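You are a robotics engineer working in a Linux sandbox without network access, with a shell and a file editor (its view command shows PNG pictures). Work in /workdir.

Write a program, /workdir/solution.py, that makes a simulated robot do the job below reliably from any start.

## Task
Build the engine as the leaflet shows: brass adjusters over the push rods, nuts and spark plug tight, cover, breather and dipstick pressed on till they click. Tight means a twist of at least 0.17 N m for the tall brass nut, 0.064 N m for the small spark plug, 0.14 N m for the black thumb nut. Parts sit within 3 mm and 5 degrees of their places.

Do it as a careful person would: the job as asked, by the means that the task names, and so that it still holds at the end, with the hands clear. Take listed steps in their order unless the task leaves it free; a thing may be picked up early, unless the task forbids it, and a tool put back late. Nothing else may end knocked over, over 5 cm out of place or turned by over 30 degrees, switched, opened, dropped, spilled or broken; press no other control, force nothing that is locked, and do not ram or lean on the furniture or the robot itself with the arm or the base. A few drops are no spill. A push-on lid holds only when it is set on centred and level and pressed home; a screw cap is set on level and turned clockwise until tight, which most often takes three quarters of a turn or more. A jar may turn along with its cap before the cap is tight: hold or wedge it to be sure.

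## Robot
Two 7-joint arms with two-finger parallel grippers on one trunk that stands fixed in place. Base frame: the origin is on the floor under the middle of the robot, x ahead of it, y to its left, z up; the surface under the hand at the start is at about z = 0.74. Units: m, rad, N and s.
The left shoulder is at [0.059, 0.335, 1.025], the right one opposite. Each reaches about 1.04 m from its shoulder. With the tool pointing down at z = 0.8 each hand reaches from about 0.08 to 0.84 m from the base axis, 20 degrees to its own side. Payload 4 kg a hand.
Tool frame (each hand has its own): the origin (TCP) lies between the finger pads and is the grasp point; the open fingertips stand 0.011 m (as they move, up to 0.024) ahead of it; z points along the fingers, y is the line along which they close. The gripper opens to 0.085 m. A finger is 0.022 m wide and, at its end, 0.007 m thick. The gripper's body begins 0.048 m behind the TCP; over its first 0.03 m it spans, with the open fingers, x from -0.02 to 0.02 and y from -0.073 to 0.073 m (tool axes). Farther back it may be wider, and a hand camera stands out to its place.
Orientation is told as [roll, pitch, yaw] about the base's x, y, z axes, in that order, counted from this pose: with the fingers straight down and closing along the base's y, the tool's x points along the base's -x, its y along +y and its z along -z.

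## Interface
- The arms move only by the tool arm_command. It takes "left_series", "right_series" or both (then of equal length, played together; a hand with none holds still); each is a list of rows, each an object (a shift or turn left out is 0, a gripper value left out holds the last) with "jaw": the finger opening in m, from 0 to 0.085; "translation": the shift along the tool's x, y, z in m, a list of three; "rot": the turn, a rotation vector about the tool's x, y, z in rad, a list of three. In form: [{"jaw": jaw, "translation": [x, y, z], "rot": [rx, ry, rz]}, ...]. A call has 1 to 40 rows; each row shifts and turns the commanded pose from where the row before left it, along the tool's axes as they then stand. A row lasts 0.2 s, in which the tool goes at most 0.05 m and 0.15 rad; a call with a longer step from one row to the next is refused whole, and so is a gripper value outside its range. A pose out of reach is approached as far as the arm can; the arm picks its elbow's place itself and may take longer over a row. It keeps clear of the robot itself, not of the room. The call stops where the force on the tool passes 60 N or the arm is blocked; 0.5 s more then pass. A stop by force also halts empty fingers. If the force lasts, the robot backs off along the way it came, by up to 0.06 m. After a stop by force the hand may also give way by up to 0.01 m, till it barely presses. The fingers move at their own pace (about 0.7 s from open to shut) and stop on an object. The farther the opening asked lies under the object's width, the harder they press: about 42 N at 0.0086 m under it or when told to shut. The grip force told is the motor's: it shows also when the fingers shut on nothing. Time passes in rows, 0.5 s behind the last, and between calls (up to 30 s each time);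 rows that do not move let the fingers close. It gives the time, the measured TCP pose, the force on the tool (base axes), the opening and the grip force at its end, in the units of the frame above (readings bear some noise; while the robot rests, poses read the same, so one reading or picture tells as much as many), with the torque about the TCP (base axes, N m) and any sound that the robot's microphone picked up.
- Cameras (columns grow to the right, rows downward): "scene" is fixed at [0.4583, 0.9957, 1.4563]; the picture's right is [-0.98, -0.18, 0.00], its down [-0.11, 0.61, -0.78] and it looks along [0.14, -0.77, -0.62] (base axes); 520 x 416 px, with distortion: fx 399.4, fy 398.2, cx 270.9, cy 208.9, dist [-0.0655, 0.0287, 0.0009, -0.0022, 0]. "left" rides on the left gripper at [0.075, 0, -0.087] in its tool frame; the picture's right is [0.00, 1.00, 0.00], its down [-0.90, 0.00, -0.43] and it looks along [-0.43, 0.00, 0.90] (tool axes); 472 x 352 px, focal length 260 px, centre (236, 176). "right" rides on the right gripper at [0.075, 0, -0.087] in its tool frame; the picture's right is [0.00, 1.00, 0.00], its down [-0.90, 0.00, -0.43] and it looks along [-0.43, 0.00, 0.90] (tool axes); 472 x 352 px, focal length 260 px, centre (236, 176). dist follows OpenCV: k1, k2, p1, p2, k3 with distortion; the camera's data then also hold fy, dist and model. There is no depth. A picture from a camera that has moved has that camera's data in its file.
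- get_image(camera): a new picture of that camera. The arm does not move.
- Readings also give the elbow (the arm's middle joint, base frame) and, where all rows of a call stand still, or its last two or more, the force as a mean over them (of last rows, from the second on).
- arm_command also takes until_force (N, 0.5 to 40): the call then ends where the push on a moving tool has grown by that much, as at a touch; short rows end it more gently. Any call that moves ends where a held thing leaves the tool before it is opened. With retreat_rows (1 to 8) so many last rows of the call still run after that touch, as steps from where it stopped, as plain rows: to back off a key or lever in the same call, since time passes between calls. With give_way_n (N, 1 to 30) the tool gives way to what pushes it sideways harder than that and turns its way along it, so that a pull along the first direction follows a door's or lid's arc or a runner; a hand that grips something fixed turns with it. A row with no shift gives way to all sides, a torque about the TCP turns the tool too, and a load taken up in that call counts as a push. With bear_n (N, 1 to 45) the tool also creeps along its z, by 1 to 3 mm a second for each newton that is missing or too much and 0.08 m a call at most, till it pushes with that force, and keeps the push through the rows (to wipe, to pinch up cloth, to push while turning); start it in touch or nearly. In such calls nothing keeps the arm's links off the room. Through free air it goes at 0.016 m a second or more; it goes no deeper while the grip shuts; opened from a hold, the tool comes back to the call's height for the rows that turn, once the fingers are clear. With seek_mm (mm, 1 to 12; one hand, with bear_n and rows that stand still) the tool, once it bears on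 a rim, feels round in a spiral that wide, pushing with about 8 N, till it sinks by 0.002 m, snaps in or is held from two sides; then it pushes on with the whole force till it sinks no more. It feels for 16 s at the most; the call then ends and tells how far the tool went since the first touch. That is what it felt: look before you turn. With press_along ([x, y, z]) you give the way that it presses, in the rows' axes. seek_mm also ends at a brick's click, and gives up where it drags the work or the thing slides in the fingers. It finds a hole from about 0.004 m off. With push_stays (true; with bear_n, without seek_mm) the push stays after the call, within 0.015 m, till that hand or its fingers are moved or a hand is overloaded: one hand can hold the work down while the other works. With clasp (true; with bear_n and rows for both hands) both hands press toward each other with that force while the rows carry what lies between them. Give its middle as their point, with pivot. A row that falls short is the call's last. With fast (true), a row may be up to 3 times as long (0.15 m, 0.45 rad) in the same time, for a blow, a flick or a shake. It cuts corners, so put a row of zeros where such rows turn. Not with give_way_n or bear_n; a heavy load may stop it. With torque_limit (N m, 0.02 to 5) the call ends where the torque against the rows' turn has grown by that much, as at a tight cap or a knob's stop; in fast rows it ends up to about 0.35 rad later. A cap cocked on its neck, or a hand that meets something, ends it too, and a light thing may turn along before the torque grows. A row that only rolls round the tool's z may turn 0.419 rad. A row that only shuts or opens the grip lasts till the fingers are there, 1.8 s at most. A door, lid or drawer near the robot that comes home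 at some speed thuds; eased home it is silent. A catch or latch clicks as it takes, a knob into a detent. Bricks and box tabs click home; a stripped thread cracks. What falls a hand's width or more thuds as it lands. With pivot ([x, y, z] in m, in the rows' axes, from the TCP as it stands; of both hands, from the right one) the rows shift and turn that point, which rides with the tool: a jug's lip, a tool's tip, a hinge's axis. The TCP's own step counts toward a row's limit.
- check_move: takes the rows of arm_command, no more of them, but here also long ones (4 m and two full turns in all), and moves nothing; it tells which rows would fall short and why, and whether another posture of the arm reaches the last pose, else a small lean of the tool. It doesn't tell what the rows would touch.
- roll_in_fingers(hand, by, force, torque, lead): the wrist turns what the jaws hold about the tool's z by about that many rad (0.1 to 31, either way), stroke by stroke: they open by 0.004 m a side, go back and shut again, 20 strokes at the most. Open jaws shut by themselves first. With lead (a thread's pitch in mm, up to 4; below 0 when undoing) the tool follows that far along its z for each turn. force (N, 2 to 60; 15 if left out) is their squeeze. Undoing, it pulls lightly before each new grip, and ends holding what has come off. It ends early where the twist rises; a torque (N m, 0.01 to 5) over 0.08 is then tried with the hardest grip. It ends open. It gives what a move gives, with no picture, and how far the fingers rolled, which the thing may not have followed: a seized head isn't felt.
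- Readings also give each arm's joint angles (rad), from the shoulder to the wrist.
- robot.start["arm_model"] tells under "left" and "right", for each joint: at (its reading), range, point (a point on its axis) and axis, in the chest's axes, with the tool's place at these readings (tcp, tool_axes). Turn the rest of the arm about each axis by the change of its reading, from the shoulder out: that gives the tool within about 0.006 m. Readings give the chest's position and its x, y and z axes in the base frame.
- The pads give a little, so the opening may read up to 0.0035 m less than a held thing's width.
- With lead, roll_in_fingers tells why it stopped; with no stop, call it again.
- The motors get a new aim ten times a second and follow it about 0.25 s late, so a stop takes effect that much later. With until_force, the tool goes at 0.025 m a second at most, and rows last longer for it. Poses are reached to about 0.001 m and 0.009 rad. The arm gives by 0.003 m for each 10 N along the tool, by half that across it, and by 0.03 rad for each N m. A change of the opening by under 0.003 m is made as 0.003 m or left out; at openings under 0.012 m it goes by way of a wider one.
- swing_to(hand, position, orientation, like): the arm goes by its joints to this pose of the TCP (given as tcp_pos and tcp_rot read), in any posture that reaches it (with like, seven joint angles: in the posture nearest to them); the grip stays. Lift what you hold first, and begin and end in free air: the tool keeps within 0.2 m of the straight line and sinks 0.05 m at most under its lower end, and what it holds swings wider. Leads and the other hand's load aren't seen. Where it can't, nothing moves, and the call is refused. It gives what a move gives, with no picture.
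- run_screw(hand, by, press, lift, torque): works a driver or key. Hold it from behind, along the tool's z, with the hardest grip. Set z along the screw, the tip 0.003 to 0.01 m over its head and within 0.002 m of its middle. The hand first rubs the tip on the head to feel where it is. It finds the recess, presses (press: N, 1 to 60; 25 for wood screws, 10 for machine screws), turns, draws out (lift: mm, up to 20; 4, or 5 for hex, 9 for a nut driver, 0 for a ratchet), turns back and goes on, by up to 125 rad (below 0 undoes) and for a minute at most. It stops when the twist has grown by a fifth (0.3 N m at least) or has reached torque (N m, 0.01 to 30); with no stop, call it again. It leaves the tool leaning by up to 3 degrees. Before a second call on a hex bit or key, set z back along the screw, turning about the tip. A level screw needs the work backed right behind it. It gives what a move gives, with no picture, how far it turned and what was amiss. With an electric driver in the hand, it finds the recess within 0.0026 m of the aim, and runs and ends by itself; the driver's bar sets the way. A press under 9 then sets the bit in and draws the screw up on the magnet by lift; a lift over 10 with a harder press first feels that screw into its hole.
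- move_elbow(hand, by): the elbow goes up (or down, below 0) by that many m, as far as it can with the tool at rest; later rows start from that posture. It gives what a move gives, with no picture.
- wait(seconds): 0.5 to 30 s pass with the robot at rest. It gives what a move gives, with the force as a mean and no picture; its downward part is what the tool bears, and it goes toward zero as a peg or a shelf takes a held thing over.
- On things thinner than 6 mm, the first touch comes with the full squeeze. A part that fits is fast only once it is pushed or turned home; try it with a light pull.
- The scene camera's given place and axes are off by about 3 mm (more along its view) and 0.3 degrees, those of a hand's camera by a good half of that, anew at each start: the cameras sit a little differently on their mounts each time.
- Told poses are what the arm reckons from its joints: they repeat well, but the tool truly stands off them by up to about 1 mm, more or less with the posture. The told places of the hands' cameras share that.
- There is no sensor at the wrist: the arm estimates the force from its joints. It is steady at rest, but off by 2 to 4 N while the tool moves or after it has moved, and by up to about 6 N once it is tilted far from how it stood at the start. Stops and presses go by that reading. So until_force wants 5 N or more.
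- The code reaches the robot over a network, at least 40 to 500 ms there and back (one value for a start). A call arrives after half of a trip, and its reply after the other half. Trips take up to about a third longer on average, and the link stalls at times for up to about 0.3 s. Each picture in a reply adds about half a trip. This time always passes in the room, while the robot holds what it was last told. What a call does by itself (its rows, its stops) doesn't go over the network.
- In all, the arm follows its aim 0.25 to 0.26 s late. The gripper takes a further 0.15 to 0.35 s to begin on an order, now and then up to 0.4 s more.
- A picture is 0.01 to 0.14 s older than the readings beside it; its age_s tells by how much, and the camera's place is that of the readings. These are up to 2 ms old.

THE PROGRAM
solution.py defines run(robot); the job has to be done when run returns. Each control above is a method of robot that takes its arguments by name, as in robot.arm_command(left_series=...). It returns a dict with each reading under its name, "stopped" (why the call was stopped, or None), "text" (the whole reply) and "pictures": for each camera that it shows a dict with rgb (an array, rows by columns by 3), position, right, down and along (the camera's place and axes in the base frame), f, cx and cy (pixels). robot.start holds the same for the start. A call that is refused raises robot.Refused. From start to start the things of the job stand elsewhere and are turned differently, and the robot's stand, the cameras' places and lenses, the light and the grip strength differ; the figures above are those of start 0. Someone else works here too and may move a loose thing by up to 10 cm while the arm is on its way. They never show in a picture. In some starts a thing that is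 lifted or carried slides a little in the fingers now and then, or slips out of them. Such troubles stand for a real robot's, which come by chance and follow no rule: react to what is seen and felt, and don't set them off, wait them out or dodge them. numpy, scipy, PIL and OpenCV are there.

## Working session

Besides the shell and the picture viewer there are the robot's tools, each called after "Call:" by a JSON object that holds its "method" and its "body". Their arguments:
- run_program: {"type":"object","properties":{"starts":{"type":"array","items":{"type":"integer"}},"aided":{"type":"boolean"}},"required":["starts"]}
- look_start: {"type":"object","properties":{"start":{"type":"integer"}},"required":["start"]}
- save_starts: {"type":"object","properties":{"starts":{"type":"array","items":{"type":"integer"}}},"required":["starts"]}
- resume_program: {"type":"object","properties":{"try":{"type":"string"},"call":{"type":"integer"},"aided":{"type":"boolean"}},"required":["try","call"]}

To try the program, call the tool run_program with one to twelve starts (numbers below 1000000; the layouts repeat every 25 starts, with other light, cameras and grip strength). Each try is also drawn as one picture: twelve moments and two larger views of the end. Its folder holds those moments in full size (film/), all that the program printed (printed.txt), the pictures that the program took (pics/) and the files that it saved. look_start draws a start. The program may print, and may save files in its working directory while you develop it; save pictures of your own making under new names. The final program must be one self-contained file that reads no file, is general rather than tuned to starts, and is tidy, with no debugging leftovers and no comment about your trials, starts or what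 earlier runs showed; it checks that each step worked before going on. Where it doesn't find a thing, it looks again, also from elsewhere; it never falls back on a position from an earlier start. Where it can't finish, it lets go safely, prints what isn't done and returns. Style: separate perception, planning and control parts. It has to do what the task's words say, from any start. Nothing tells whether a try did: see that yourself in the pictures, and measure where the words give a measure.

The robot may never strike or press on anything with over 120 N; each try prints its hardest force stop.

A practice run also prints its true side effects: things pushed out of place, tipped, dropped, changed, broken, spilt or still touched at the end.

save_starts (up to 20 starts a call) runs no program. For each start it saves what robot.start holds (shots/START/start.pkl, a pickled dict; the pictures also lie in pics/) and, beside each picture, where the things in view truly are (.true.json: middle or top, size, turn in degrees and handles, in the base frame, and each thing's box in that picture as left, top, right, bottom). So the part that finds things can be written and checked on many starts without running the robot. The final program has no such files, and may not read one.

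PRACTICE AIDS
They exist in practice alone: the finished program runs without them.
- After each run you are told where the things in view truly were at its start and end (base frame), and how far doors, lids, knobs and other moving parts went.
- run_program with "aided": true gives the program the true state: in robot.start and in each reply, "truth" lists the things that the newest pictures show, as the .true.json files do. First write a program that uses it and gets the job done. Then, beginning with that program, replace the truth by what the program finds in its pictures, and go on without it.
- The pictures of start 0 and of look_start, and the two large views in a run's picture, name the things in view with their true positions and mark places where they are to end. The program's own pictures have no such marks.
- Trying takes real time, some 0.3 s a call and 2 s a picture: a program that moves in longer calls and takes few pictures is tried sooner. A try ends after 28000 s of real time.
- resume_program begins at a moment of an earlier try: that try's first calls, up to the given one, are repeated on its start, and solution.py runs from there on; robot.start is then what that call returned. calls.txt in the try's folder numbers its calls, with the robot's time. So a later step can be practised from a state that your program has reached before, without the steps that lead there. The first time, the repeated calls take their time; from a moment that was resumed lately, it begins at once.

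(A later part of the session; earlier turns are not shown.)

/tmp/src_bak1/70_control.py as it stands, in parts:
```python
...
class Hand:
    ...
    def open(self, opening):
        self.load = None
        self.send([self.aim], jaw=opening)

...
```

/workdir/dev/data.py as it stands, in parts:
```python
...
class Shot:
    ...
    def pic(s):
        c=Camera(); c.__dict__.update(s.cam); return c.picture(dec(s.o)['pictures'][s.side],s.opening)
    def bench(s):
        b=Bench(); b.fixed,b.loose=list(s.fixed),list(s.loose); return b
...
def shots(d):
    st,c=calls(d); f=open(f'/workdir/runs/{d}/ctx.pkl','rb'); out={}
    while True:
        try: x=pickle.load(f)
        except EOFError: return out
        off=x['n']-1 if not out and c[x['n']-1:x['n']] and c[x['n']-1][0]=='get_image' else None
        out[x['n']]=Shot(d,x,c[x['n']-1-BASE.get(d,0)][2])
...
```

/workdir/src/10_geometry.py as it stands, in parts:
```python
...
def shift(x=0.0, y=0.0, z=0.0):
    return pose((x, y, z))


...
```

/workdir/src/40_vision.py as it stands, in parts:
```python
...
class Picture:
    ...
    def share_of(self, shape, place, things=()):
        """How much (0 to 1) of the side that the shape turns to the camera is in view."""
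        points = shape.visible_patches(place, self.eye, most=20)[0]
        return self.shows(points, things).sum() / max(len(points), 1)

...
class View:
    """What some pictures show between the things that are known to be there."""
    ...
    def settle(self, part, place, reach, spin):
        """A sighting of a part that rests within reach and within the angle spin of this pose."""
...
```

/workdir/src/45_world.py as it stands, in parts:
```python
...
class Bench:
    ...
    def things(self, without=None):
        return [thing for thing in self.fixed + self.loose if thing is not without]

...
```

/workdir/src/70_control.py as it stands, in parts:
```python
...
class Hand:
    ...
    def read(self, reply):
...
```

```bash
cd /workdir; cat src/70_control.py; cat dev/trace.py dev/hooks.py dev/show.py dev/t_plan.py
```

```text
# =============================================================================
# Control: one arm with its gripper and camera.
# =============================================================================

def rows_through(poses):
    """The rows that take the tool from the first of the poses through the others."""
    steps = [inverse(before) @ after for before, after in zip(poses, poses[1:])]
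    return [{"translation": step[:3, 3].tolist(), "rot": rotation_vector(step).tolist()} for step in steps]


class Hand:
    """Moves one tool through poses of the base frame and keeps its latest readings."""

    ROWS_PER_CALL = 40
    SQUEEZE = 10 * MM
    TOUCH = 5  # N

    def __init__(self, robot, side, sounds):
        self.robot, self.side, self.sounds = robot, side, sounds
        self.kinematics, self.camera = Kinematics(robot.start, side), Camera()
        self.load, self.jaw = None, FULLY_OPEN
        self.failures = []  # poses at which this hand did not succeed
        self.read(robot.start)

    def call(self, control, **arguments):
        try:
            reply = getattr(self.robot, control)(**arguments)
        except self.robot.Refused as refusal:
            raise Trouble(f"{control} was refused: {refusal}") from refusal
        self.sounds.append(str(reply.get("heard", "")))
        return reply

    def read(self, reply):
        def reading(name):
            return np.array(reply[f"{self.side}_{name}"], float)
        facing = Rotation.from_euler("xyz", reading("tcp_rot")).as_matrix()
        self.pose = self.aim = pose(reading("tcp_pos"), facing) @ FINGERS_DOWN
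        self.opening = float(reading("grip_width"))
        self.joints = reading("joint angles")
        self.stopped = reply.get("stopped") or ""
        if self.load and ("left the tool" in self.stopped or self.opening < self.jaw + MM):
            load, self.load = self.load, None
            raise Trouble(f"the {load.shape.name} slipped out", apply(self.pose, load.middle))

    @property
    def height(self):
        return self.pose[2, 3]

    def shot(self):
        return self.call("get_image", camera=self.side)["pictures"][self.side]

    def picture(self):
        return self.camera.picture(self.shot(), self.opening)

    # --- Moves ---

    def send(self, poses, jaw=None, **options):
        """One call through these poses. True if it ran to its end and the tool followed."""
        rows = rows_through([self.aim, *poses])
        if jaw is not None:
            rows[0]["jaw"] = self.jaw = float(np.clip(jaw, 0, FULLY_OPEN))
        self.read(self.call("arm_command", **{f"{self.side}_series": rows}, **options))
        distance, angle = gap(poses[-1], self.pose)
        followed = not self.stopped and distance < 3.5 * MM and angle < 0.05
        if followed:  # the arm lands with some scatter, so its readings count only in part
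            self.aim = glide(poses[-1], self.pose, distance / 1.5 + 1e-9, math.inf)[0]
        return followed

    def can_follow(self, poses):
        chosen = np.linspace(len(poses) - 1, 0, min(len(poses), self.ROWS_PER_CALL)).round().astype(int)[::-1]
        rows = rows_through([self.aim, *(poses[k] for k in chosen)])
        return "fall short" not in self.call("check_move", **{f"{self.side}_series": rows})["text"]

    def follow(self, poses, jaw=None):
        """Goes through free air along these poses and comes to rest at the last."""
        poses = np.array([*poses, poses[-1]])
        for batch in np.array_split(poses, math.ceil(len(poses) / self.ROWS_PER_CALL)):
            if not self.send(batch, jaw):
                distance, angle = gap(batch[-1], self.pose)
                if self.stopped or distance > 15 * MM or angle > 0.1:
                    self.failures.append(poses[-1])
                    raise Trouble(f"the {self.side} arm fell short: {self.stopped or 'out of reach'}")
                self.send(glide(self.aim, batch[-1]) + [batch[-1]])
            jaw = None

    def move(self, target):
        self.follow(glide(self.aim, target, 0.015))

    def rise(self, height=APPROACH):
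        """Goes straight up, as far as the arm can."""
        top = raised(self.aim, height)
        self.send(glide(self.aim, top, 0.012) + [top])

    def lower(self, target, step=1.25 * MM, force=TOUCH):
        """Goes down to the target, or until it touches something. True if it got there."""
        for _ in range(12):
            poses, before = glide(self.aim, target, step), self.height
            if self.send(poses[:self.ROWS_PER_CALL], until_force=force):
                if len(poses) <= self.ROWS_PER_CALL:
                    return True
            elif self.height > before - MM:  # a stop that a second push gets past was no touch
                break
        return False

    def lift_elbow(self):
        sag = self.kinematics.elbow_sag(self.pose, self.joints)
        if sag > 0.035:
            self.read(self.call("move_elbow", hand=self.side, by=min(sag - 0.005, 0.3)))

    def swing_home(self):
        """Goes, high over the things, to its parking place and into its usual posture."""
        home = raised(self.kinematics.parking, 0.03)
        if self.height < home[2, 3]:
            self.rise(home[2, 3] - self.height)
        if self.height < home[2, 3] - 0.02:
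            raise Trouble(f"the {self.side} arm cannot get clear")
        facing = Rotation.from_matrix((home @ FINGERS_DOWN)[:3, :3]).as_euler("xyz")
        self.read(self.call("swing_to", hand=self.side, position=home[:3, 3].tolist(), orientation=facing.tolist(),
                            like=self.kinematics.solve(home)[0][0].tolist()))

    # --- Gripping ---

    def grasp(self, part, hold, tool):
        """Comes down on the part, for which the tool should stand at this pose, and grips it.
        Fingertips that have to graze the mat feel for it."""
        grazing = apply(tool, whole_gripper(hold.width))[:, 2].min() < TABLE + MM
        self.lower(raised(tool, 8 * MM), step=4 * MM, force=8)
        self.lower(raised(tool, -2 * MM * grazing), step=MM if grazing else 2 * MM)
        if self.height > tool[2, 3] + 2.5 * MM:
            raise Trouble(f"the fingers met something at the {part.name}", tool[:3, 3])
        self.send([self.aim], jaw=0 if hold.rough else hold.width - self.SQUEEZE)
        if self.opening < 3 * MM or not hold.rough and abs(self.opening - hold.width) > 2 * MM:
            raise Trouble(f"the fingers did not close on the {part.name} as they should", tool[:3, 3])
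        error = inverse(self.pose) @ tool
        slack = shift(error[0, 3], 0, error[2, 3]) @ turn(y=rotation_vector(error)[1])
        held = slack @ inverse(hold.tool)
        self.load = Load(part, held, apply(held, hold.point), -self.pose[2, :3])

    def release(self, opening):
        """Opens the fingers and takes them straight up."""
        self.load = None
        self.send([self.aim], jaw=opening)
        self.rise()

    # --- Fitting by feel ---

    def ease_in(self, mouth, bottom, push):
        """Takes the load down from the pose where its way in begins to the height bottom,
        and by up to push beyond it. Where it comes down on a rim, it feels for the hole."""
        self.move(at_height(mouth, self.aim[2, 3]))
        self.lower(raised(mouth, 2 * MM), step=2.5 * MM)
        centre = mouth
        for _ in range(3):
            self.lower(at_height(centre, bottom - push))
            well_inside = self.height < min(mouth[2, 3] - 8 * MM, bottom + 8 * MM)
            if self.height < bottom + 2.5 * MM or well_inside:
                return
            rim, entry = self._feel_for_hole(centre)
            if abs(rim - centre[2, 3]) < 6 * MM:
                bottom += rim - centre[2, 3]
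            centre = pose([*entry, -1], mouth[:3, :3])
        raise Trouble(f"the {self.load.shape.name} does not go down")

    def _feel_for_hole(self, centre, taps=30):
        """Taps round the centre until the load sinks. Gives the rim's height and where it sank."""
        hunt, first = HoleHunt(centre), self.pose[:3, 3]
        self._tap(centre, hunt.beside, first[2])
        rim = max(self.height, first[2])
        hunt.miss(first[:2], rim - first[2])
        for _ in range(taps):
            self._tap(centre, hunt.next_try(), rim)
            if self.height < rim - 3 * MM:
                return rim, self.pose[:2, 3]
            hunt.miss(self.pose[:2, 3], rim - self.height)
        raise Trouble(f"the {self.load.shape.name} finds no way in")

    def _tap(self, facing, spot, rim):
        above = pose([*spot, rim + 2.5 * MM], facing[:3, :3])
        lifted_off = at_height(self.aim, above[2, 3])
        self.send(glide(self.aim, lifted_off) + glide(lifted_off, above) + [above])
        self.send(glide(self.aim, at_height(above, rim - 4.5 * MM), MM), until_force=self.TOUCH)

    # --- Fastening ---

    def screw(self, torque):
        """Turns what is between the fingers clockwise until the twist has risen to the torque
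        twice running. Gives how far it turned, and whether it did rise so."""
        turned, stalls = 0.0, 0
        for _ in range(6):
            reply = self.call("roll_in_fingers", hand=self.side, by=2 if stalls else 15,
                              lead=THREAD_PITCH / MM, torque=torque)
            self.read(reply)
            turned += float(reply.get("fingers rolled", 0))
            stalls = stalls + 1 if "rose to the torque" in reply["text"] else 0
            if stalls == 2 or "hold nothing" in reply["text"]:
                break
        return turned, stalls == 2

    def heard_click(self):
        return any(word in sound for sound in self.sounds for word in ("snap", "click"))

    def press(self):
        """Presses ever harder on what is under the fingertips until it clicks, and backs off."""
        for force in (15, 25, 35, 45):
            if not self.heard_click():
                self.send([self.aim] * 5, bear_n=force)
        self.rise(0.08)


# ---------------- development trace (not part of the final program) ----------------
import pickle as _pk, time as _tm, functools as _ft, traceback as _tb, os as _os
np.set_printoptions(suppress=True, linewidth=220, precision=1)
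_LOG = open(globals().get('LOGFILE', 'log.txt'), 'w'); _S = {'n': 0, 't': 0, 'truth': [], 'depth': 0, 'f': None, 't0': _tm.time()}
exec(open('/workdir/dev/truthlib.py').read())
def _log(*a): print('%4d %5.0f %s' % (_S['n'], _S['t'], ' ' * _S['depth']) + ' '.join(map(str, a)), file=_LOG, flush=True)
def _p(T): return '[%.1f %.1f %.1f]' % tuple(T[:3, 3] * 1e3)
def _d(T): return _p(T) + '(%.1f %.1f %.1f)' % tuple(rotation_vector(T) / DEG)
def _tool(T): return _p(T) + '%d/%d' % (round(heading(T) / DEG), round(-math.degrees(math.atan2(-T[2, 0], -T[2, 2]))))
def _terr(part, P):
    tr = [t for t in _S['truth'] or [] if any(k in t['name'] and v[0] is part for k, v in SH.items())]
    if not tr: return ''
    m = apply(P, part.middle); t = min(tr, key=lambda t: np.linalg.norm(m - t['centre']))
    return 'T%s tilt %.0f/%.0f' % ((m - t['centre']) * 1e3, t['tilt'], math.degrees(math.acos(np.clip(P[2, 2], -1, 1))))
class _Rec:
    def __init__(s, r):
        s.r, s.start, s.Refused = r, r.start, getattr(r, 'Refused', Exception)
        s.f = open('calls.pkl', 'wb') if not globals().get('REPLAY') else None
        if s.f: _pk.dump(r.start, s.f)
    def __getattr__(s, name):
        def call(**k):
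            _S['n'] += 1
            if not globals().get('REPLAY') and (_S['n'] > 2500 or _tm.time() - _S['t0'] > globals().get('LIMIT', 3300)): raise RuntimeError('dev cap reached')
            try: o = getattr(s.r, name)(**k)
            except s.Refused as e:
                _log('REFUSED', name, e)
                if s.f: _pk.dump((name, k, {'refused': str(e)}), s.f)
                raise
            _S['t'] = o.get('t', _S['t']); _S['truth'] = o.get('truth', [])
            if s.f:
                oo = {**o, 'pictures': {c: {**p, 'rgb': cv2.imencode('.png', np.asarray(p['rgb']))[1]} for c, p in o.get('pictures', {}).items()}}
                _pk.dump((name, k, oo), s.f); s.f.flush()
            extra = [l[:200] for l in o['text'].split('\n') if not l.startswith(('left_', 'right_', 'chest', 't:')) and l.strip() and 'changed by as much' not in l and 'joints allow' not in l]
            for side in ('left', 'right'):
                if o.get(side + '_joint angles', [0, 1])[1] < .08 and side + '_series' in k: extra.append('%s q2 %.2f' % (side, o[side + '_joint angles'][1]))
            if name == 'move_elbow': extra.append('by %.2f' % k['by'])
            if name != 'get_image' and extra and extra != ['every row is in reach']: _log('  !', name, extra)
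            return o
        return call
def _wrap(cls, name, pre=None, post=None, deep=True):
    f = getattr(cls, name) if isinstance(cls, type) else cls[name]
    @_ft.wraps(f)
    def g(*a, **k):
        before = pre(*a, **k) if pre else None
        if isinstance(before, str): _log(name, before)
        _S['depth'] += deep
        try: r = f(*a, **k)
        except Trouble as e:
            if not getattr(e, 'logged', 0): _log('TROUBLE in', name, type(e).__name__, e); e.logged = 1
            raise
        finally: _S['depth'] -= deep
        txt = post(r, before, *a, **k) if post else None
        if txt: _log(name, '->', txt)
        return r
    setattr(cls, name, g) if isinstance(cls, type) else cls.__setitem__(name, g)
_PARTS = {p.name: p for p in Bench.SEARCH_ORDER}
def _save(f):
    if globals().get('REPLAY'): return
    ser = lambda ts: [(t.shape.name, t.pose) for t in ts]
    _pk.dump(dict(n=_S['n'], fixed=ser(f.bench.fixed), loose=ser(f.bench.loose), left=len(f.to_do), start=_S['start'],
                  cams=[h.camera.__dict__ for h in f.hands]), open('state%d.pkl' % (len(STEPS) - len(f.to_do)), 'wb'))
def _leg(l): return l and '%s %s %s > %s %s c%.1f w%.0f p%.0f,%.0f' % (l.thing.shape.name, l.hand.side, _tool(l.take.place @ l.hold.tool), _tool(l.leave.place @ l.hold.tool), 'final' if l.final else 'aside', l.cost, l.hold.width * 1e3, (l.take.opening - l.hold.width) * 1e3, (l.leave.opening - l.hold.width) * 1e3)
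exec(open('/workdir/dev/hooks.py').read())
_run = run
def run(robot):
    t0, c0 = _tm.time(), _tm.process_time()
    if globals().get('RESUME'):
        st = _pk.load(open(RESUME, 'rb')); o = robot.wait(seconds=.5); robot.start = {**st['start'], **o, 'arm_model': st['start']['arm_model']}; _S['n'] = st['n'] + 1
        def acquainted(f):
            f.bench.fixed, f.bench.loose = ([Thing(_PARTS[n], P) for n, P in st[k]] for k in ('fixed', 'loose'))
            f.to_do = f.to_do[len(STEPS) - st['left']:]
            for h, c in zip(f.hands, st['cams']): h.camera.__dict__.update(c)
        Fitter.build = lambda f: (acquainted(f), [(f.fit(f.to_do[0]), f.to_do.pop(0)) for _ in list(f.to_do)])
    _S['start'] = {k: v for k, v in robot.start.items() if k != 'pictures'}
    try: _run(_Rec(robot))
    except Exception:
        _log(_tb.format_exc()); print(_tb.format_exc()[-500:])
        if globals().get('REPLAY'): raise
    _log('END real %.0f cpu %.0f' % (_tm.time() - t0, _tm.process_time() - c0))
def _fit(f, step): _save(f); _S['f'] = f; return '===== %d %s' % (len(STEPS) - len(f.to_do), step.part.name)
_wrap(Fitter, 'fit', _fit)
_wrap(Fitter, 'get_acquainted', None, lambda r, b, f: '; '.join('%s %s' % (t.shape.name, _p(t.pose)) for t in f.bench.things()) + ' engine ' + _d(f.bench.the(CRANKCASE).pose) + ' missing ' + str([p.name for p in f.bench.missing()]))
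_wrap(Fitter, 'survey', lambda f: '')
_wrap(Fitter, 'take_stock', lambda f, pics, around, spans: '%s %s' % (around * 1e3, [p.name for p in f.bench.missing()]))
_wrap(Bench, 'search', lambda b, *a: set(b.things()), lambda r, old, b, *a: '; '.join('%s %s tilt %.0f %s' % (t.shape.name, _p(t.pose), math.degrees(math.acos(np.clip(t.pose[2, 2], -1, 1))), _terr(t.shape, t.pose)) for t in b.things() if t not in old and old), deep=False)
_wrap(Fitter, 'choose', None, lambda r, *a: _leg(r))
_wrap(Fitter, 'pick_up', lambda f, leg, *a: _leg(leg))
_wrap(Fitter, 'set_down', lambda f, leg, grip: _d(grip.resting))
_wrap(Fitter, 'insert', lambda *a: '')
_wrap(Fitter, 'carry'); _wrap(Fitter, 'look_for'); _wrap(Fitter, 'fasten'); _wrap(Fitter, '_fly')
_wrap(Fitter, 'is_in_place', None, lambda r, *a: str(r))
_wrap(Fitter, 'screw_on', lambda *a: '')
_wrap(Fitter, 'press_on', lambda *a: '')
_wrap(Fitter, 'come_over', lambda f, h, tool, *a: h.side + _tool(tool))
_wrap(Hand, 'swing_home', lambda h: h.side)
_wrap(Bench, 'review', lambda b, t, *a, **k: t.pose.copy(), lambda r, old, b, t, pics, *a, **k: (not r or gap(old, t.pose)[0] > 2e-3 or _S['f'] and t.shape is _S['f'].to_do[0].part) and '%s %s moved %s %.0fdeg score %.2f %s' % (t.shape.name, r, (t.middle - apply(old, t.shape.middle)) * 1e3, gap(old, t.pose)[1] / DEG, View(pics, b.things(t)).judge(t.shape, t.pose).score, _terr(t.shape, t.pose)))
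_wrap(Bench, 'refine', lambda b, t, *a: t.pose.copy(), lambda r, old, b, t, *a: '%s by %s %s' % (t.shape.name, (t.pose - old)[:3, 3] * 1e3, _terr(t.shape, t.pose)))
_wrap(Bench, 'drift', None, lambda r, _, b, host, *a: '%s %s %.2fdeg' % (host.name, (r @ b.the(host).pose - b.the(host).pose)[:3, 3] * 1e3, yaw_of(r) / DEG))
_wrap(Bench, 'sight_at', None, lambda r, _, b, part, places, *a: '%s %.2f (%.2f/%.2f) off %s %s' % (part.name, r.score, r.edges, r.colours, _d(inverse(min(places, key=lambda P: P[2, 3])) @ r.pose), _terr(part, r.pose)))
_wrap(globals(), 'sight_load', None, lambda r, _, pic, load: '%.2f/%.2f mid %s turn %s %s' % (r.edges, r.colours, (apply(r.pose, load.shape.middle) - load.middle) * 1e3, rotation_vector(r.pose @ inverse(load.pose)) / DEG, _terr(load.shape, pic.gripper.pose @ r.pose)))
_wrap(Hand, 'grasp', None, lambda r, _, h, part, hold, tool: 'w %.1f off %s' % (h.opening * 1e3, _d(inverse(tool) @ h.pose)))
_wrap(Hand, 'ease_in', lambda h, mouth, bottom, push: 'mouth %s bottom %.1f' % (_tool(mouth), bottom * 1e3), lambda r, _, h, mouth, bottom, push: 'at %s rel bottom %.1f' % ((h.pose - mouth)[:2, 3] * 1e3, (h.height - bottom) * 1e3))
_wrap(Hand, '_feel_for_hole', lambda h, centre, *a: 'first %s' % ((h.pose - centre)[:3, 3] * 1e3))
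_wrap(Hand, '_tap', None, lambda r, _, h, centre, spot, rim: '%s z-rim %.1f' % ((h.pose - centre)[:2, 3] * 1e3, (h.height - rim) * 1e3))
_wrap(Hand, 'screw', None, lambda r, _, h, *a: '%s %s' % (r, _p(h.pose)))
if globals().get('FAST'):
    _fa = Fitter.fasten
    def _fasten(f, step):
        if step.part is NUT or step.part is SPARK_PLUG and FAST == 1: f.bench.fixed.append(Thing(step.part, raised(f.bench.seat(step), step.travel)))
        else: _fa(f, step)
    Fitter.fasten = _fasten
if globals().get('DROPS'): exec(open('/workdir/dev/drops.py').read())
if not globals().get('REPLAY'): exec(open('/workdir/dev/ctxhook.py').read())
exec(open('/workdir/dev/data.py').read())
def tile(ims,cols=3,name='/tmp/s.png'):
    H=max(i.shape[0] for i in ims); W=max(i.shape[1] for i in ims)
    pad=[cv2.copyMakeBorder(i,0,H-i.shape[0],0,W-i.shape[1],0) for i in ims]; pad+=[np.zeros((H,W,3),np.uint8)]*(-len(pad)%cols)
    cv2.imwrite(name,np.vstack([np.hstack(pad[k:k+cols]) for k in range(0,len(pad),cols)])[...,::-1])
def near(s,part,xy): return min((t for t in s.loose if t.shape is part),key=lambda t:np.linalg.norm(t.middle[:2]-xy))
def first_survey(d):
    """Fitter, pictures of the first survey of a traced run"""
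    st,c=calls(d)
    class R: Refused=KeyError; start=st
    f=Fitter(R()); pics=[]; got={h.side:([],[]) for h in f.hands}; H={h.side:h for h in f.hands}; truth=[st.get('truth')]
    for n,k,o in c:
        if 'left_tcp_pos' in o and n!='get_image': [h.read(o) for h in f.hands]
        if n=='get_image':
            got[k['camera']][0].append(dec(o)['pictures'][k['camera']]); got[k['camera']][1].append(H[k['camera']].pose); truth.append(o.get('truth'))
            if sum(len(g[0]) for g in got.values())==10: break
    for h in f.hands: h.camera.calibrate(*got[h.side]); pics+=[h.camera.picture(s,.085) for s in got[h.side][0]]
    return f,pics,true_things(truth)
exec(open('/workdir/dev/crop.py').read()); exec(open('/workdir/dev/truthlib.py').read())
import time
np.set_printoptions(suppress=True,linewidth=200,precision=2)
class R: Refused=KeyError
def seen(s):
    st,v,truth=survey(s); r=R(); r.start=st; f=Fitter(r); pics=[]
    for h in f.hands:
        vs=[o for o in v if o['side']==h.side]; h.camera.calibrate([o['pic'] for o in vs],[o['T'] for o in vs]); pics+=[h.camera.picture(o['pic'],.085) for o in vs]
    return f,pics,truth
def err(part,P,truth):
    tr=[Q for _,sh,Q in truth if sh is part]
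    return min([(np.linalg.norm(apply(Q,part.middle)-apply(P,part.middle))*1e3,np.degrees(np.arccos(np.clip(Q[:3,2]@P[:3,2],-1,1)) if part.symmetry==ROUND else abs(wrap(yaw_of(Q)-yaw_of(P),2*np.pi/part.symmetry)))) for Q in tr]) if tr else None
if __name__=='__main__':
  for s in map(int,sys.argv[1:]):
    f,pics,truth=seen(s); t0=time.time(); f.bench.search(pics); out=[]
    for t in f.bench.things():
        e=err(t.shape,t.pose,truth); sc=View(pics,f.bench.things(t)).best_for(t.shape,t.pose).judge(t.shape,t.pose)
        if sc.score<.58 or e and (e[0]>3 or e[1]>8): out.append('%s %.2f/%.2f %s'%(t.shape.name,sc.edges,sc.colours,'%.0fmm %.0fdeg'%e if e else ''))
    print(s,'%.0fs'%(time.time()-t0),'missing',[p.name for p in f.bench.missing()],'|','; '.join(out),flush=True)
    pickle.dump([(t.shape.name,t.pose) for t in f.bench.things()],open(f'/tmp/bench{s}.pkl','wb'))
```

```bash
cd /workdir; cat dev/ctxhook.py dev/data.py dev/truthlib.py dev/replay.py dev/crop.py; ls runs | tail -12; ls runs/037*107* | head -40
```

```text
import sys as _sys
_CTX = open(globals().get('CTXFILE', 'ctx.pkl'), 'wb')
_pic0 = Hand.picture
def _ctx_picture(h):
    r = _pic0(h); f = _S['f']; fr = _sys._getframe(1); names = []
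    while fr: names.append(fr.f_code.co_name); fr = fr.f_back
    ser = lambda ts: [(t.shape.name, t.pose.copy()) for t in ts]
    _pk.dump(dict(n=_S['n'], side=h.side, opening=h.opening, cam=dict(h.camera.__dict__), stack=[n for n in names if hasattr(Fitter, n)], step=f and min(len(STEPS) - len(f.to_do), len(STEPS) - 1),
                  load=h.load and (*ser([h.load])[0], h.load.pinch, h.load.down), fixed=f and ser(f.bench.fixed), loose=f and ser(f.bench.loose)), _CTX); _CTX.flush()
    return r
Hand.picture = _ctx_picture
"""dataset of the pictures in traced runs, rebuilt with the current src"""
exec(open('/workdir/dev/replay.py').read()); loadsrc(globals()); exec(open('/workdir/dev/truthlib.py').read())
np.set_printoptions(suppress=True,precision=1,linewidth=200)
PARTS={p.name:p for p in Bench.SEARCH_ORDER}
class Shot:
    def __init__(s,d,x,o):
        s.d=d; s.__dict__.update(x); s.o=o; s.truth=o.get('truth') or []
        T=lambda l:[Thing(PARTS[n],P) for n,P in l or []]
        s.fixed,s.loose=T(s.fixed),T(s.loose); s.load=s.load and (Load(PARTS[s.load[0]],*s.load[1:]) if len(s.load)>2 else T([s.load])[0]); s.part=STEPS[s.step].part if s.step is not None else None
    @cached_property
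    def pic(s):
        c=Camera(); c.__dict__.update(s.cam); return c.picture(dec(s.o)['pictures'][s.side],s.opening)
    def bench(s):
        b=Bench(); b.fixed,b.loose=list(s.fixed),list(s.loose); return b
    def true(s,part,near):
        tr=[t for t in s.truth if any(k in t['name'] and v[0] is part for k,v in SH.items())]
        return min(tr,key=lambda t:np.linalg.norm(near-t['centre']),default=None)
def shots(d):
    st,c=calls(d); f=open(f'/workdir/runs/{d}/ctx.pkl','rb'); out={}
    while True:
        try: x=pickle.load(f)
        except EOFError: return out
        off=x['n']-1 if not out and c[x['n']-1:x['n']] and c[x['n']-1][0]=='get_image' else None
        out[x['n']]=Shot(d,x,c[x['n']-1-BASE.get(d,0)][2])
BASE={}
SH={'follower':(FOLLOWER,0),'base gasket':(BASE_GASKET,7),'head gasket':(HEAD_GASKET,7),'barrel':(BARREL,7),'cylinder head':(HEAD,7),'brass nut':(NUT,0),'plug':(SPARK_PLUG,0),'push rod':(PUSH_ROD,0),'rocker assembly':(ROCKER,.5),'thumb':(THUMB_NUT,0),'cover':(COVER,0),'dipstick':(DIPSTICK,0),'breather':(BREATHER,0)}
def true_things(lists):
    T={}
    for l in lists:
        for t in l or []:
            if not any(k[0]==t['name'] and np.linalg.norm(np.subtract(k[1],t['centre']))<.004 for k in T): T[(t['name'],tuple(t['centre']))]=t
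    out=[]
    for t in T.values():
        k=[k for k in SH if k in t['name']]
        if not k: continue
        s,dx=SH[k[0]]
        if t['tilt']>45: P=shift(*t['centre'])@turn(z=t['yaw']*DEG)@turn(y=-90*DEG)@shift(*-s.middle)
        else: P=shift(*t['centre'][:2],t['foot_top_z'][0])@turn(z=(t['yaw']+90)*DEG)@shift(x=dx*MM)
        out.append((k[0],s,P))
    return out
def survey(s):
    st,v=pickle.load(open(f'/workdir/runs/033_start{s}/survey.pkl','rb'))
    return st,v,true_things([o['truth'] for o in v]+[st['truth']])
"""replay(run_dir, stop=n): runs the run's own solution.py against its recorded replies; returns globals"""
import sys,pickle,cv2,numpy as np
sys.path.insert(0,'/workdir/dev')
from tools import *
def calls(d):
    f=open(f'/workdir/runs/{d}/calls.pkl','rb'); start=pickle.load(f); out=[]
    while True:
        try: out.append(pickle.load(f))
        except (EOFError,pickle.UnpicklingError): return start,out
def dec(o): return {**o,'pictures':{c:{**p,'rgb':cv2.imdecode(p['rgb'],1)} for c,p in o.get('pictures',{}).items()}}
class Stop(BaseException): pass
class Player:
    class Refused(Exception): pass
    def __init__(s,d,stop): s.start,s.c=calls(d); s.i=0; s.stop=stop
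    def __getattr__(s,name):
        def call(**k):
            if s.i>=min(s.stop,len(s.c)): raise Stop()
            n,kk,o=s.c[s.i]; s.i+=1; assert n==name,(s.i,n,name)
            if 'refused' in o: raise s.Refused(o['refused'])
            return dec(o)
        return call
def replay(d,stop,hook=None,src=None):
    """runs the run's own program (or src) against the record up to call `stop`; returns its globals"""
    text=src or open(f'/workdir/runs/{d}/solution.py').read()
    g={'REPLAY':True,'LOGFILE':'/tmp/replay.log','__name__':'sol'}; import types; m=types.ModuleType('sol'); sys.modules['sol']=m; m.__dict__.update(g); g=m.__dict__
    exec(compile(text,'sol','exec'),g)
    if hook: hook(g)
    try: g['run'](Player(d,stop))
    except Stop: pass
    return g
import sys; sys.path.insert(0,'/workdir/dev')
from tools import *
loadsrc(globals())
def crop(f,c,r=.03,n=230):
    p=Picture(load(f'/workdir/runs/{f}.pkl')) if isinstance(f,str) else f; u,v=p.project(np.array(c)); s=r*p.focal/np.linalg.norm(p.eye-c)
    M=np.array([[n/2/s,0,n/2-u*n/2/s],[0,n/2/s,n/2-v*n/2/s]]); return cv2.warpAffine((255*(p.rgb/255)**.75).astype(np.uint8),M,(n,n),flags=cv2.INTER_CUBIC)
033_start110
033_start111
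034_start25
035_start0
035_start102
035_start104
035_start106
036_start106
037_start0
037_start106
037_start107
037_start111
calls.pkl
calls.txt
ctx.pkl
film
film.png
log.txt
pics
printed.txt
solution.py
state0.pkl
state1.pkl
state10.pkl
state11.pkl
state12.pkl
state13.pkl
state14.pkl
state15.pkl
state16.pkl
state17.pkl
state2.pkl
state3.pkl
state4.pkl
state5.pkl
state6.pkl
state7.pkl
state8.pkl
state9.pkl
```

```bash
cd /workdir; cat runs/037*start107/log.txt | cut -c1-210 | awk 'NR>1' | head -150
```

```text
   1     5 swing_home left
   2    10  survey 
  10    26      ! move_elbow ['by 0.09']
  49   127  refine -> crankcase by [ 0.3 -0.1  0. ] 
  49   127 get_acquainted -> crankcase [569.6 99.7 740.0]; leaflet [780.0 219.4 741.0]; rack [699.5 -219.6 740.0]; gasket rest [699.1 394.6 740.0]; base gasket [706.4 330.9 752.0]; head gasket [704.6 470.5 752.
  49   127 fit ===== 0 cam follower
  49   127   choose -> cam follower right [797.1 -277.4 777.7]-135/30 > [518.4 107.9 848.7]-165/30 final c1.7 w12 p14,9
  54   139   review -> cam follower True moved [0.3 0.5 0. ] 0deg score 0.49 T[-0.6  1.   0. ] tilt 0/0
  54   139   pick_up cam follower right [797.4 -277.0 777.7]-135/30 > [518.4 107.9 848.7]-165/30 final c1.6 w12 p14,9
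  57   143    review -> cam follower True moved [-0.6 -0.6  0. ] 0deg score 0.77 T[-1.2  0.5  0. ] tilt 0/0
  57   143    refine -> cam follower by [-0.1  0.   0. ] T[-1.3  0.5  0. ] tilt 0/0
  61   151    grasp -> w 12.0 off [-0.1 0.1 -0.4](0.2 -0.0 -0.2)
  62   154   insert 
  65   159    sight_load -> 0.52/1.00 mid [-0.5  0.  -0.2] turn [-0. -0. -0.] T[-1.7  0.4  0.2] tilt 1/0
  65   159    drift -> crankcase [-0.4  0.9  0.6] 0.06deg
  65   159    ease_in mouth [518.2 108.9 858.7]-165/30 bottom 847.9
  69   165     _feel_for_hole first [-0.   0.2 -1.5]
  71   168      _tap -> [ 1.1 -2.5] z-rim 0.7
  73   172      _tap -> [-0.2 -0.2] z-rim -4.1
  74   174    ease_in -> at [-0.3 -0.4] rel bottom -0.9
  77   177   drift -> crankcase [-0.3  0.6  0.4] 0.11deg
  77   177   sight_at -> cam follower 0.65 (0.42/1.00) off [-0.3 -0.5 0.1](-0.0 -0.0 0.0) T[-0.7 -0.4  0.1] tilt 1/0
  77   177  is_in_place -> True
  77   177 fit ===== 1 cam follower
  77   177   choose -> cam follower right [522.3 -247.5 780.0]-165/0 > [526.6 89.1 851.0]-75/0 final c3.0 w12 p14,5
  81   184   review -> cam follower True moved [0.5 0.8 0. ] 0deg score 0.58 T[-0.2  1.3  0. ] tilt 0/0
  81   184   pick_up cam follower right [522.8 -246.7 780.0]-165/0 > [526.6 89.1 851.0]105/0 final c2.9 w12 p14,5
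  84   187    review -> cam follower True moved [-0.5 -0.6  0. ] 0deg score 0.60 T[-0.7  0.7  0. ] tilt 0/0
  84   187    refine -> cam follower by [-0.1  0.2  0. ] T[-0.8  0.9  0. ] tilt 0/0
  88   195    grasp -> w 12.0 off [-0.1 0.1 0.1](0.1 0.1 0.0)
  89   198   insert 
  92   202    sight_load -> 0.41/1.00 mid [-0. -0.  0.] turn [-0.  0.  0.] T[-0.3  0.1  0. ] tilt 1/0
  92   202    drift -> crankcase [ 0.  -0.   0.3] -0.07deg
  92   202    ease_in mouth [526.6 89.2 860.2]105/0 bottom 845.3
  96   210    ease_in -> at [-0.3  0.4] rel bottom 0.7
  99   213   drift -> crankcase [0.  0.4 0.3] 0.05deg
  99   213   sight_at -> cam follower 0.77 (0.59/1.00) off [-0.1 -0.1 0.1](0.0 0.0 -0.0) T[-0.5 -1.   0.1] tilt 1/0
  99   213  is_in_place -> True
  99   213 fit ===== 2 base gasket
  99   213   choose -> base gasket left [650.8 329.0 770.5]92/0 > [514.0 99.6 860.5]90/0 final c1.2 w9 p6,6
 104   226   review -> base gasket True moved [0.3 0.1 0. ] 0deg score 0.93 T[-0.3 -1.2 -0.2] tilt 0/0
 104   226   pick_up base gasket left [651.1 329.1 770.5]92/0 > [514.0 99.6 860.5]90/0 final c1.0 w9 p6,6
 107   230    review -> base gasket True moved [-0.4  0.1  0. ] 0deg score 0.93 T[-0.7 -1.1 -0.2] tilt 0/0
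 107   230    refine -> base gasket by [ 0.1 -0.   0. ] T[-0.6 -1.1 -0.2] tilt 0/0
 111   238    grasp -> w 8.8 off [-0.2 0.1 0.2](0.0 0.1 -0.0)
 112   240   insert 
 115   244    sight_load -> 0.73/1.00 mid [0.  0.1 0.4] turn [-0.  -0.1 -0. ] T[-0.4 -0.9 -0.6] tilt 0/0
 115   244    drift -> crankcase [-0.5 -0.4 -0. ] 0.07deg
 115   244    ease_in mouth [513.6 99.4 935.6]90/0 bottom 856.0
 119   262    ease_in -> at [-0.  -0.2] rel bottom 1.1
 122   266   drift -> crankcase [-0.5 -0.5 -0.1] -0.04deg
 122   266   sight_at -> base gasket 0.87 (0.78/0.98) off [-0.3 -0.2 0.5](0.3 0.2 0.1) T[ 0.3 -0.6  0.3] tilt 0/0
 122   266  is_in_place -> True
 122   266 fit ===== 3 barrel
 122   266   choose -> barrel left [545.9 357.3 802.0]126/0 > [543.1 99.6 883.5]-90/0 final c0.6 w15 p6,6
 125   270   review -> barrel True moved [ 0.5 -0.9  0. ] 0deg score 0.91 T[-0.4 -1.1  0. ] tilt 0/0
 125   270   pick_up barrel left [546.3 356.5 802.0]126/0 > [543.1 99.6 883.5]-90/0 final c0.5 w15 p6,6
 128   273    review -> barrel True moved [ 0.1 -0.   0. ] 0deg score 0.91 T[-0.3 -1.1  0. ] tilt 0/0
 128   273    refine -> barrel by [-0. -0.  0.] T[-0.3 -1.1  0. ] tilt 0/0
 132   281    grasp -> w 14.8 off [-0.1 -0.2 0.2](-0.1 0.1 -0.0)
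 133   283   insert 
 136   288    sight_load -> 0.72/0.94 mid [-0.1 -0.1  0.7] turn [-0.  -0.1 -0.1] T[ 0.3  0.2 -1.2] tilt 0/0
 136   288    drift -> crankcase [-0.5  0.5 -0.1] 0.06deg
 136   288    ease_in mouth [542.7 100.1 979.4]-90/0 bottom 883.9
 141   311    ease_in -> at [0.4 0.2] rel bottom -1.1
 144   314   drift -> crankcase [-0.1  0.4 -0. ] 0.20deg
 144   314   sight_at -> barrel 0.86 (0.75/1.00) off [-0.3 0.2 -0.9](-0.3 0.3 -0.3) T[-0.5  0.  -0.3] tilt 0/0
 144   314  is_in_place -> True
 144   314 fit ===== 4 head gasket
 144   314   choose -> head gasket left [649.4 475.3 770.5]-95/0 > [514.0 99.6 906.0]-90/0 final c0.3 w9 p6,6
 147   319   review -> head gasket True moved [0.1 1.1 0. ] 0deg score 0.88 T[-0.1 -0.1 -0.2] tilt 0/0
 147   319   pick_up head gasket left [649.5 476.2 770.5]-95/0 > [514.0 99.6 906.0]-90/0 final c0.3 w9 p6,6
 150   323    review -> head gasket True moved [-0.5  0.4  0. ] 0deg score 0.87 T[-0.6  0.3 -0.2] tilt 0/0
 150   323    refine -> head gasket by [ 0.3 -0.2  0. ] T[-0.2  0.1 -0.2] tilt 0/0
 154   332    grasp -> w 8.8 off [-0.3 0.5 -0.6](-0.2 -0.1 0.0)
 155   334   insert 
 158   338    sight_load -> 0.81/0.82 mid [-0.1 -0.   0.9] turn [ 0.4 -0.5  0.1] T[-0.6  0.5 -0.4] tilt 1/1
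 158   338    drift -> crankcase [-0.7  0.5 -0.1] 0.08deg
 158   338    ease_in mouth [513.2 99.7 936.6]-90/0 bottom 902.5
 161   348    ease_in -> at [-0.   0.7] rel bottom 1.0
 164   352   drift -> crankcase [-0.5  0.5 -0.1] 0.22deg
 164   352   sight_at -> head gasket 0.86 (0.76/0.96) off [-0.1 0.5 -1.1](-0.4 0.4 -0.3) T[ 0.5  0.2 -0.8] tilt 0/1
 164   352  is_in_place -> True
 164   352 fit ===== 5 cylinder head
 164   352   choose -> cylinder head left [347.5 385.3 788.0]66/0 > [561.6 99.6 927.0]-180/0 final c2.2 w48 p14,14
 167   360   review -> cylinder head True moved [-0.7 -0.3  0. ] 0deg score 0.83 T[-0.6  0.1  0.5] tilt 0/0
 167   360   pick_up cylinder head left [346.8 385.1 788.0]66/0 > [561.6 99.6 927.0]-180/0 final c2.1 w48 p14,14
 170   364    review -> cylinder head True moved [-0.1 -0.2  0. ] 0deg score 0.85 T[-0.7 -0.   0.5] tilt 0/0
 170   364    refine -> cylinder head by [0. 0. 0.] T[-0.7  0.   0.5] tilt 0/0
 174   372    grasp -> w 48.0 off [-0.1 0.2 -0.4](0.1 0.0 0.1)
 175   374   insert 
 178   379    sight_load -> 0.61/1.00 mid [ 0.4 -0.   0. ] turn [-0.  0. -0.] T[ 0.3 -0.6 -0.9] tilt 0/0
 180   381    sight_load -> 0.60/1.00 mid [ 0. -0. -0.] turn [-0.  0. -0.] T[ 0.7 -0.2 -0.2] tilt 0/0
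 180   381    drift -> crankcase [-0.3 -0.1 -0.1] 0.05deg
 180   381    ease_in mouth [560.8 99.5 965.4]-180/0 bottom 927.4
 183   392    ease_in -> at [0.6 0.5] rel bottom -0.4
 186   395   drift -> crankcase [-0.2  0.3 -0.2] -0.01deg
 186   395   sight_at -> cylinder head 0.80 (0.64/1.00) off [0.6 0.6 -0.1](0.1 -0.0 0.0) T[0.2 0.2 0.4] tilt 0/0
 186   395  is_in_place -> True
 186   395 fit ===== 6 brass nut
 186   395   choose -> brass nut left [380.5 -44.6 767.9]169/-30 > [595.2 156.1 939.0]105/60 final c4.5 w22 p9,14
 189   403   review -> brass nut True moved [-0.3  0.   0. ] 0deg score 0.70 T[-0.5 -0.  -0.1] tilt 90/90
 189   403   pick_up brass nut left [380.3 -44.5 767.9]169/-30 > [595.2 156.1 939.0]105/60 final c4.5 w22 p9,14
 192   408    review -> brass nut True moved [0.5 0.1 0. ] 1deg score 0.69 T[-0.   0.1 -0.1] tilt 90/90
 192   408    refine -> brass nut by [-0.2 -0.1  0. ] T[-0.2  0.  -0.1] tilt 90/90
 196   416    grasp -> w 22.0 off [-0.9 -0.2 -0.6](0.1 0.1 -0.0)
 197   418   insert 
 200   423    sight_load -> 0.67/1.00 mid [ 0.2 -0.   0.1] turn [0. 0. 0.] T[-0.7 -0.1  0.5] tilt 0/0
 200   423    drift -> crankcase [-0.2 -0.2  0.1] -0.01deg
 200   423    ease_in mouth [594.7 157.0 944.5]105/60 bottom 938.5
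 204   430    ease_in -> at [0.1 0.5] rel bottom 0.2
 207   434   drift -> crankcase [-0.8 -0.3 -0. ] 0.03deg
 207   434   sight_at -> brass nut 0.89 (0.79/1.00) off [0.6 0.6 6.9](-0.3 0.0 0.0) T[0.2 0.4 0.9] tilt 0/0
 207   434  is_in_place -> True
 207   434 fit ===== 7 brass nut
 207   434   choose -> brass nut right [588.9 -190.5 767.1]61/-15 > [543.8 44.0 939.3]-75/75 final c5.3 w22 p14,14
 212   448   review -> brass nut True moved [0.4 0.  0. ] 0deg score 0.75 T[-0.3  0.2 -0.1] tilt 90/90
 212   448   pick_up brass nut right [589.3 -190.4 767.1]61/-15 > [547.7 45.6 939.3]-60/75 final c5.1 w22 p14,14
 213   452       ! move_elbow ['by 0.04']
 216   455    review -> brass nut True moved [-0.1  0.3  0. ] 0deg score 0.71 T[-0.3  0.5 -0.1] tilt 90/90
 216   455    refine -> brass nut by [ 0.1 -0.2  0. ] T[-0.3  0.4 -0.1] tilt 90/90
 220   463    grasp -> w 22.0 off [0.0 0.6 0.6](0.1 -0.2 -0.4)
 221   465   insert 
 224   473    sight_load -> 0.67/0.90 mid [-0.1  0.  -0.4] turn [0. 0. 0.] T[-0.7  0.4  0. ] tilt 0/0
 224   473    drift -> crankcase [0.2 0.4 0. ] 0.02deg
 224   473    ease_in mouth [547.5 46.9 945.2]-60/75 bottom 939.2
 228   480    ease_in -> at [-0.2  0. ] rel bottom -0.6
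 231   484   drift -> crankcase [0.  0.1 0. ] -0.00deg
 231   484   sight_at -> brass nut 0.84 (0.71/1.00) off [0.4 -0.5 7.0](0.3 0.2 0.0) T[ 0.1 -1.   1. ] tilt 0/0
 231   484  is_in_place -> True
 231   484 fit ===== 8 brass nut
 231   484   choose -> brass nut right [591.9 -429.9 767.1]-81/15 > [356.0 22.3 767.1]-30/15 aside c6.2 w22 p14,14
 232   489      ! move_elbow ['by 0.09']
 235   495   review -> brass nut True moved [-0.5 -0.3  0. ] 0deg score 0.75 T[-0.9  0.2 -0.1] tilt 90/90
 235   495   pick_up brass nut right [590.7 -425.9 767.6]-81/0 > [400.0 -91.0 767.6]-90/0 aside c5.9 w22 p14,14
 238   500    review -> brass nut True moved [-0.   0.1  0. ] 0deg score 0.78 T[-0.9  0.3 -0.1] tilt 90/90
 238   500    refine -> brass nut by [ 0. -0.  0.] T[-0.9  0.3 -0.1] tilt 90/90
 242   508    grasp -> w 22.0 off [0.3 0.2 -0.4](0.1 -0.0 -0.3)
 243   510   set_down [400.0 -115.0 750.9](-69.3 -69.3 -69.3)
 249   524  is_in_place -> False
 249   524   choose -> brass nut right [400.0 -82.7 766.3]-90/-45 > [599.6 44.3 943.3]-90/45 final c3.2 w22 p14,14
 252   529   review -> brass nut True moved [-0.   0.2  0. ] 0deg score 0.73 T[-1.   0.2 -0.1] tilt 90/90
 252   529   pick_up brass nut right [399.9 -82.5 766.3]-90/-45 > [599.6 44.3 943.3]-90/45 final c3.2 w22 p14,14
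 255   534    review -> brass nut False moved [0. 0. 0.] 0deg score 0.32 T[-1.   0.2 -0.1] tilt 90/90
 255   534    TROUBLE in pick_up Trouble the brass nut is not where it was
 255   534  is_in_place -> False
 260   548   take_stock [400.  -99.8 740. ] ['brass nut']
 260   548    review -> dipstick True moved [-1.1  0.5  0. ] 2deg score 0.76 
 260   548    search -> brass nut [400.1 -114.9 750.9] tilt 90 T[-0.5  0.1 -0.1] tilt 90/90
 260   548   choose -> brass nut right [401.0 -82.6 766.3]-92/-45 > [599.6 44.3 943.3]-90/45 final c3.2 w22 p14,14
```

```bash
cd /workdir; cat > dev/t_pre.py <<'EOF'
exec(open('/workdir/dev/show.py').read())
runs=sys.argv[1:]
for d in runs:
    S=shots(d); out=[]
    for n,s in S.items():
        if s.stack[:1]!=['pick_up']: continue
        b=s.bench(); tool=s.pic.gripper.pose
        th=min(b.loose,key=lambda t:np.linalg.norm((t.middle-tool[:3,3])[:2])+.02*(t.shape is not s.part))
        v=View([s.pic],b.things(th)); sg=v.settle(th.shape,th.pose,3e-3,3e-3/th.shape.radius)
        share=s.pic.share_of(th.shape,th.pose,b.things(th))
        neg=[v.settle(th.shape,shift(*dv)@th.pose,3e-3,3e-3/th.shape.radius) for dv in np.array([[1,0,0],[-1,0,0],[0,1,0],[0,-1,0]])*(.012+th.shape.radius*.6)]
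        out.append('%s:%s sh%.1f %.2f/%.2f neg %.2f/%.2f'%(n,th.shape.name[:9],share,sg.edges,sg.colours,max(x.edges for x in neg),max(x.score for x in neg)))
    print(d); print('\n'.join('  '+' | '.join(out[k:k+4]) for k in range(0,len(out),4)))
EOF
python3 dev/t_pre.py 037_start0 037_start107 037_start111 037_start106
```

```text
037_start0
  56:cam follo sh1.0 0.36/1.00 neg 0.49/0.00 | 77:cam follo sh1.0 0.62/1.00 neg 0.21/0.13 | 105:base gask sh0.9 0.81/1.00 neg 0.15/0.26 | 128:barrel sh0.8 0.78/0.98 neg 0.03/0.12
  148:barrel sh0.9 0.60/0.98 neg 0.02/0.06 | 170:head gask sh0.9 0.77/1.00 neg 0.17/0.26 | 190:cylinder  sh1.0 0.64/1.00 neg 0.02/0.09 | 212:brass nut sh1.0 0.58/0.97 neg 0.10/0.18
  233:brass nut sh1.0 0.68/0.41 neg 0.11/0.14 | 248:brass nut sh1.0 0.65/0.51 neg 0.10/0.09 | 271:brass nut sh1.0 0.53/0.85 neg 0.11/0.13 | 289:brass nut sh1.0 0.54/0.99 neg 0.06/0.13
  306:brass nut sh1.0 0.62/0.25 neg 0.10/0.14 | 319:brass nut sh1.0 0.62/0.18 neg 0.12/0.07 | 332:brass nut sh1.0 0.63/0.22 neg 0.10/0.12 | 346:brass nut sh1.0 0.63/0.22 neg 0.11/0.12
  359:brass nut sh1.0 0.60/0.24 neg 0.11/0.13 | 372:brass nut sh1.0 0.62/0.21 neg 0.11/0.10 | 387:brass nut sh1.0 0.63/0.23 neg 0.10/0.13 | 400:brass nut sh1.0 0.62/0.24 neg 0.12/0.13
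  413:brass nut sh1.0 0.61/0.22 neg 0.11/0.13 | 427:brass nut sh1.0 0.61/0.23 neg 0.12/0.16 | 440:brass nut sh1.0 0.64/0.22 neg 0.11/0.07 | 454:brass nut sh1.0 0.62/0.22 neg 0.12/0.14
037_start107
  57:cam follo sh1.0 0.59/1.00 neg 0.03/0.00 | 84:cam follo sh1.0 0.36/1.00 neg 0.02/0.08 | 107:base gask sh0.9 0.87/1.00 neg 0.14/0.27 | 128:barrel sh0.8 0.83/0.99 neg 0.04/0.12
  150:head gask sh1.0 0.75/1.00 neg 0.11/0.25 | 170:cylinder  sh1.0 0.72/1.00 neg 0.04/0.15 | 192:brass nut sh1.0 0.71/0.66 neg 0.08/0.15 | 216:brass nut sh1.0 0.65/0.78 neg 0.07/0.09
  238:brass nut sh1.0 0.61/1.00 neg 0.07/0.13 | 255:brass nut sh1.0 0.62/0.23 neg 0.16/0.14 | 268:brass nut sh1.0 0.61/0.21 neg 0.15/0.14 | 281:brass nut sh1.0 0.62/0.22 neg 0.16/0.15
  295:brass nut sh1.0 0.62/0.19 neg 0.15/0.14 | 308:brass nut sh1.0 0.65/0.21 neg 0.17/0.13 | 321:brass nut sh1.0 0.64/0.26 neg 0.15/0.14 | 342:brass nut sh1.0 0.53/1.00 neg 0.08/0.13
  362:brass nut sh1.0 0.65/0.53 neg 0.10/0.20 | 391:spark plu sh1.0 0.64/1.00 neg 0.27/0.42 | 432:push rod sh1.0 0.29/0.70 neg 0.80/0.62 | 462:push rod sh1.0 0.43/0.94 neg 0.72/0.17
  486:rocker sh1.0 0.60/0.94 neg 0.13/0.15 | 507:thumb nut sh1.0 0.85/1.00 neg 0.11/0.01 | 540:rocker co sh1.0 0.86/1.00 neg 0.22/0.24 | 573:dipstick sh1.0 0.67/0.82 neg 0.12/0.07
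  609:breather sh1.0 0.58/0.99 neg 0.08/0.00
037_start111
  52:cam follo sh1.0 0.43/0.98 neg 0.03/0.00 | 77:cam follo sh1.0 0.35/1.00 neg 0.09/0.18 | 97:base gask sh0.9 0.82/1.00 neg 0.12/0.31 | 118:barrel sh0.8 0.82/1.00 neg 0.05/0.10
  141:head gask sh1.0 0.75/0.98 neg 0.11/0.26 | 162:cylinder  sh1.0 0.67/1.00 neg 0.02/0.11 | 183:brass nut sh1.0 0.63/0.91 neg 0.08/0.10 | 207:brass nut sh1.0 0.60/0.66 neg 0.06/0.11
  228:brass nut sh1.0 0.55/1.00 neg 0.13/0.20 | 248:brass nut sh1.0 0.33/0.98 neg 0.08/0.16 | 266:brass nut sh1.0 0.63/0.50 neg 0.10/0.14 | 290:spark plu sh1.0 0.70/1.00 neg 0.19/0.36
  333:push rod sh1.0 0.26/0.95 neg 0.45/0.62 | 354:push rod sh1.0 0.14/1.00 neg 0.12/0.23 | 363:push rod sh1.0 0.12/1.00 neg 0.14/0.27
037_start106
  54:cam follo sh1.0 0.62/1.00 neg 0.65/0.00 | 69:cam follo sh1.0 0.72/1.00 neg 0.71/0.00
```

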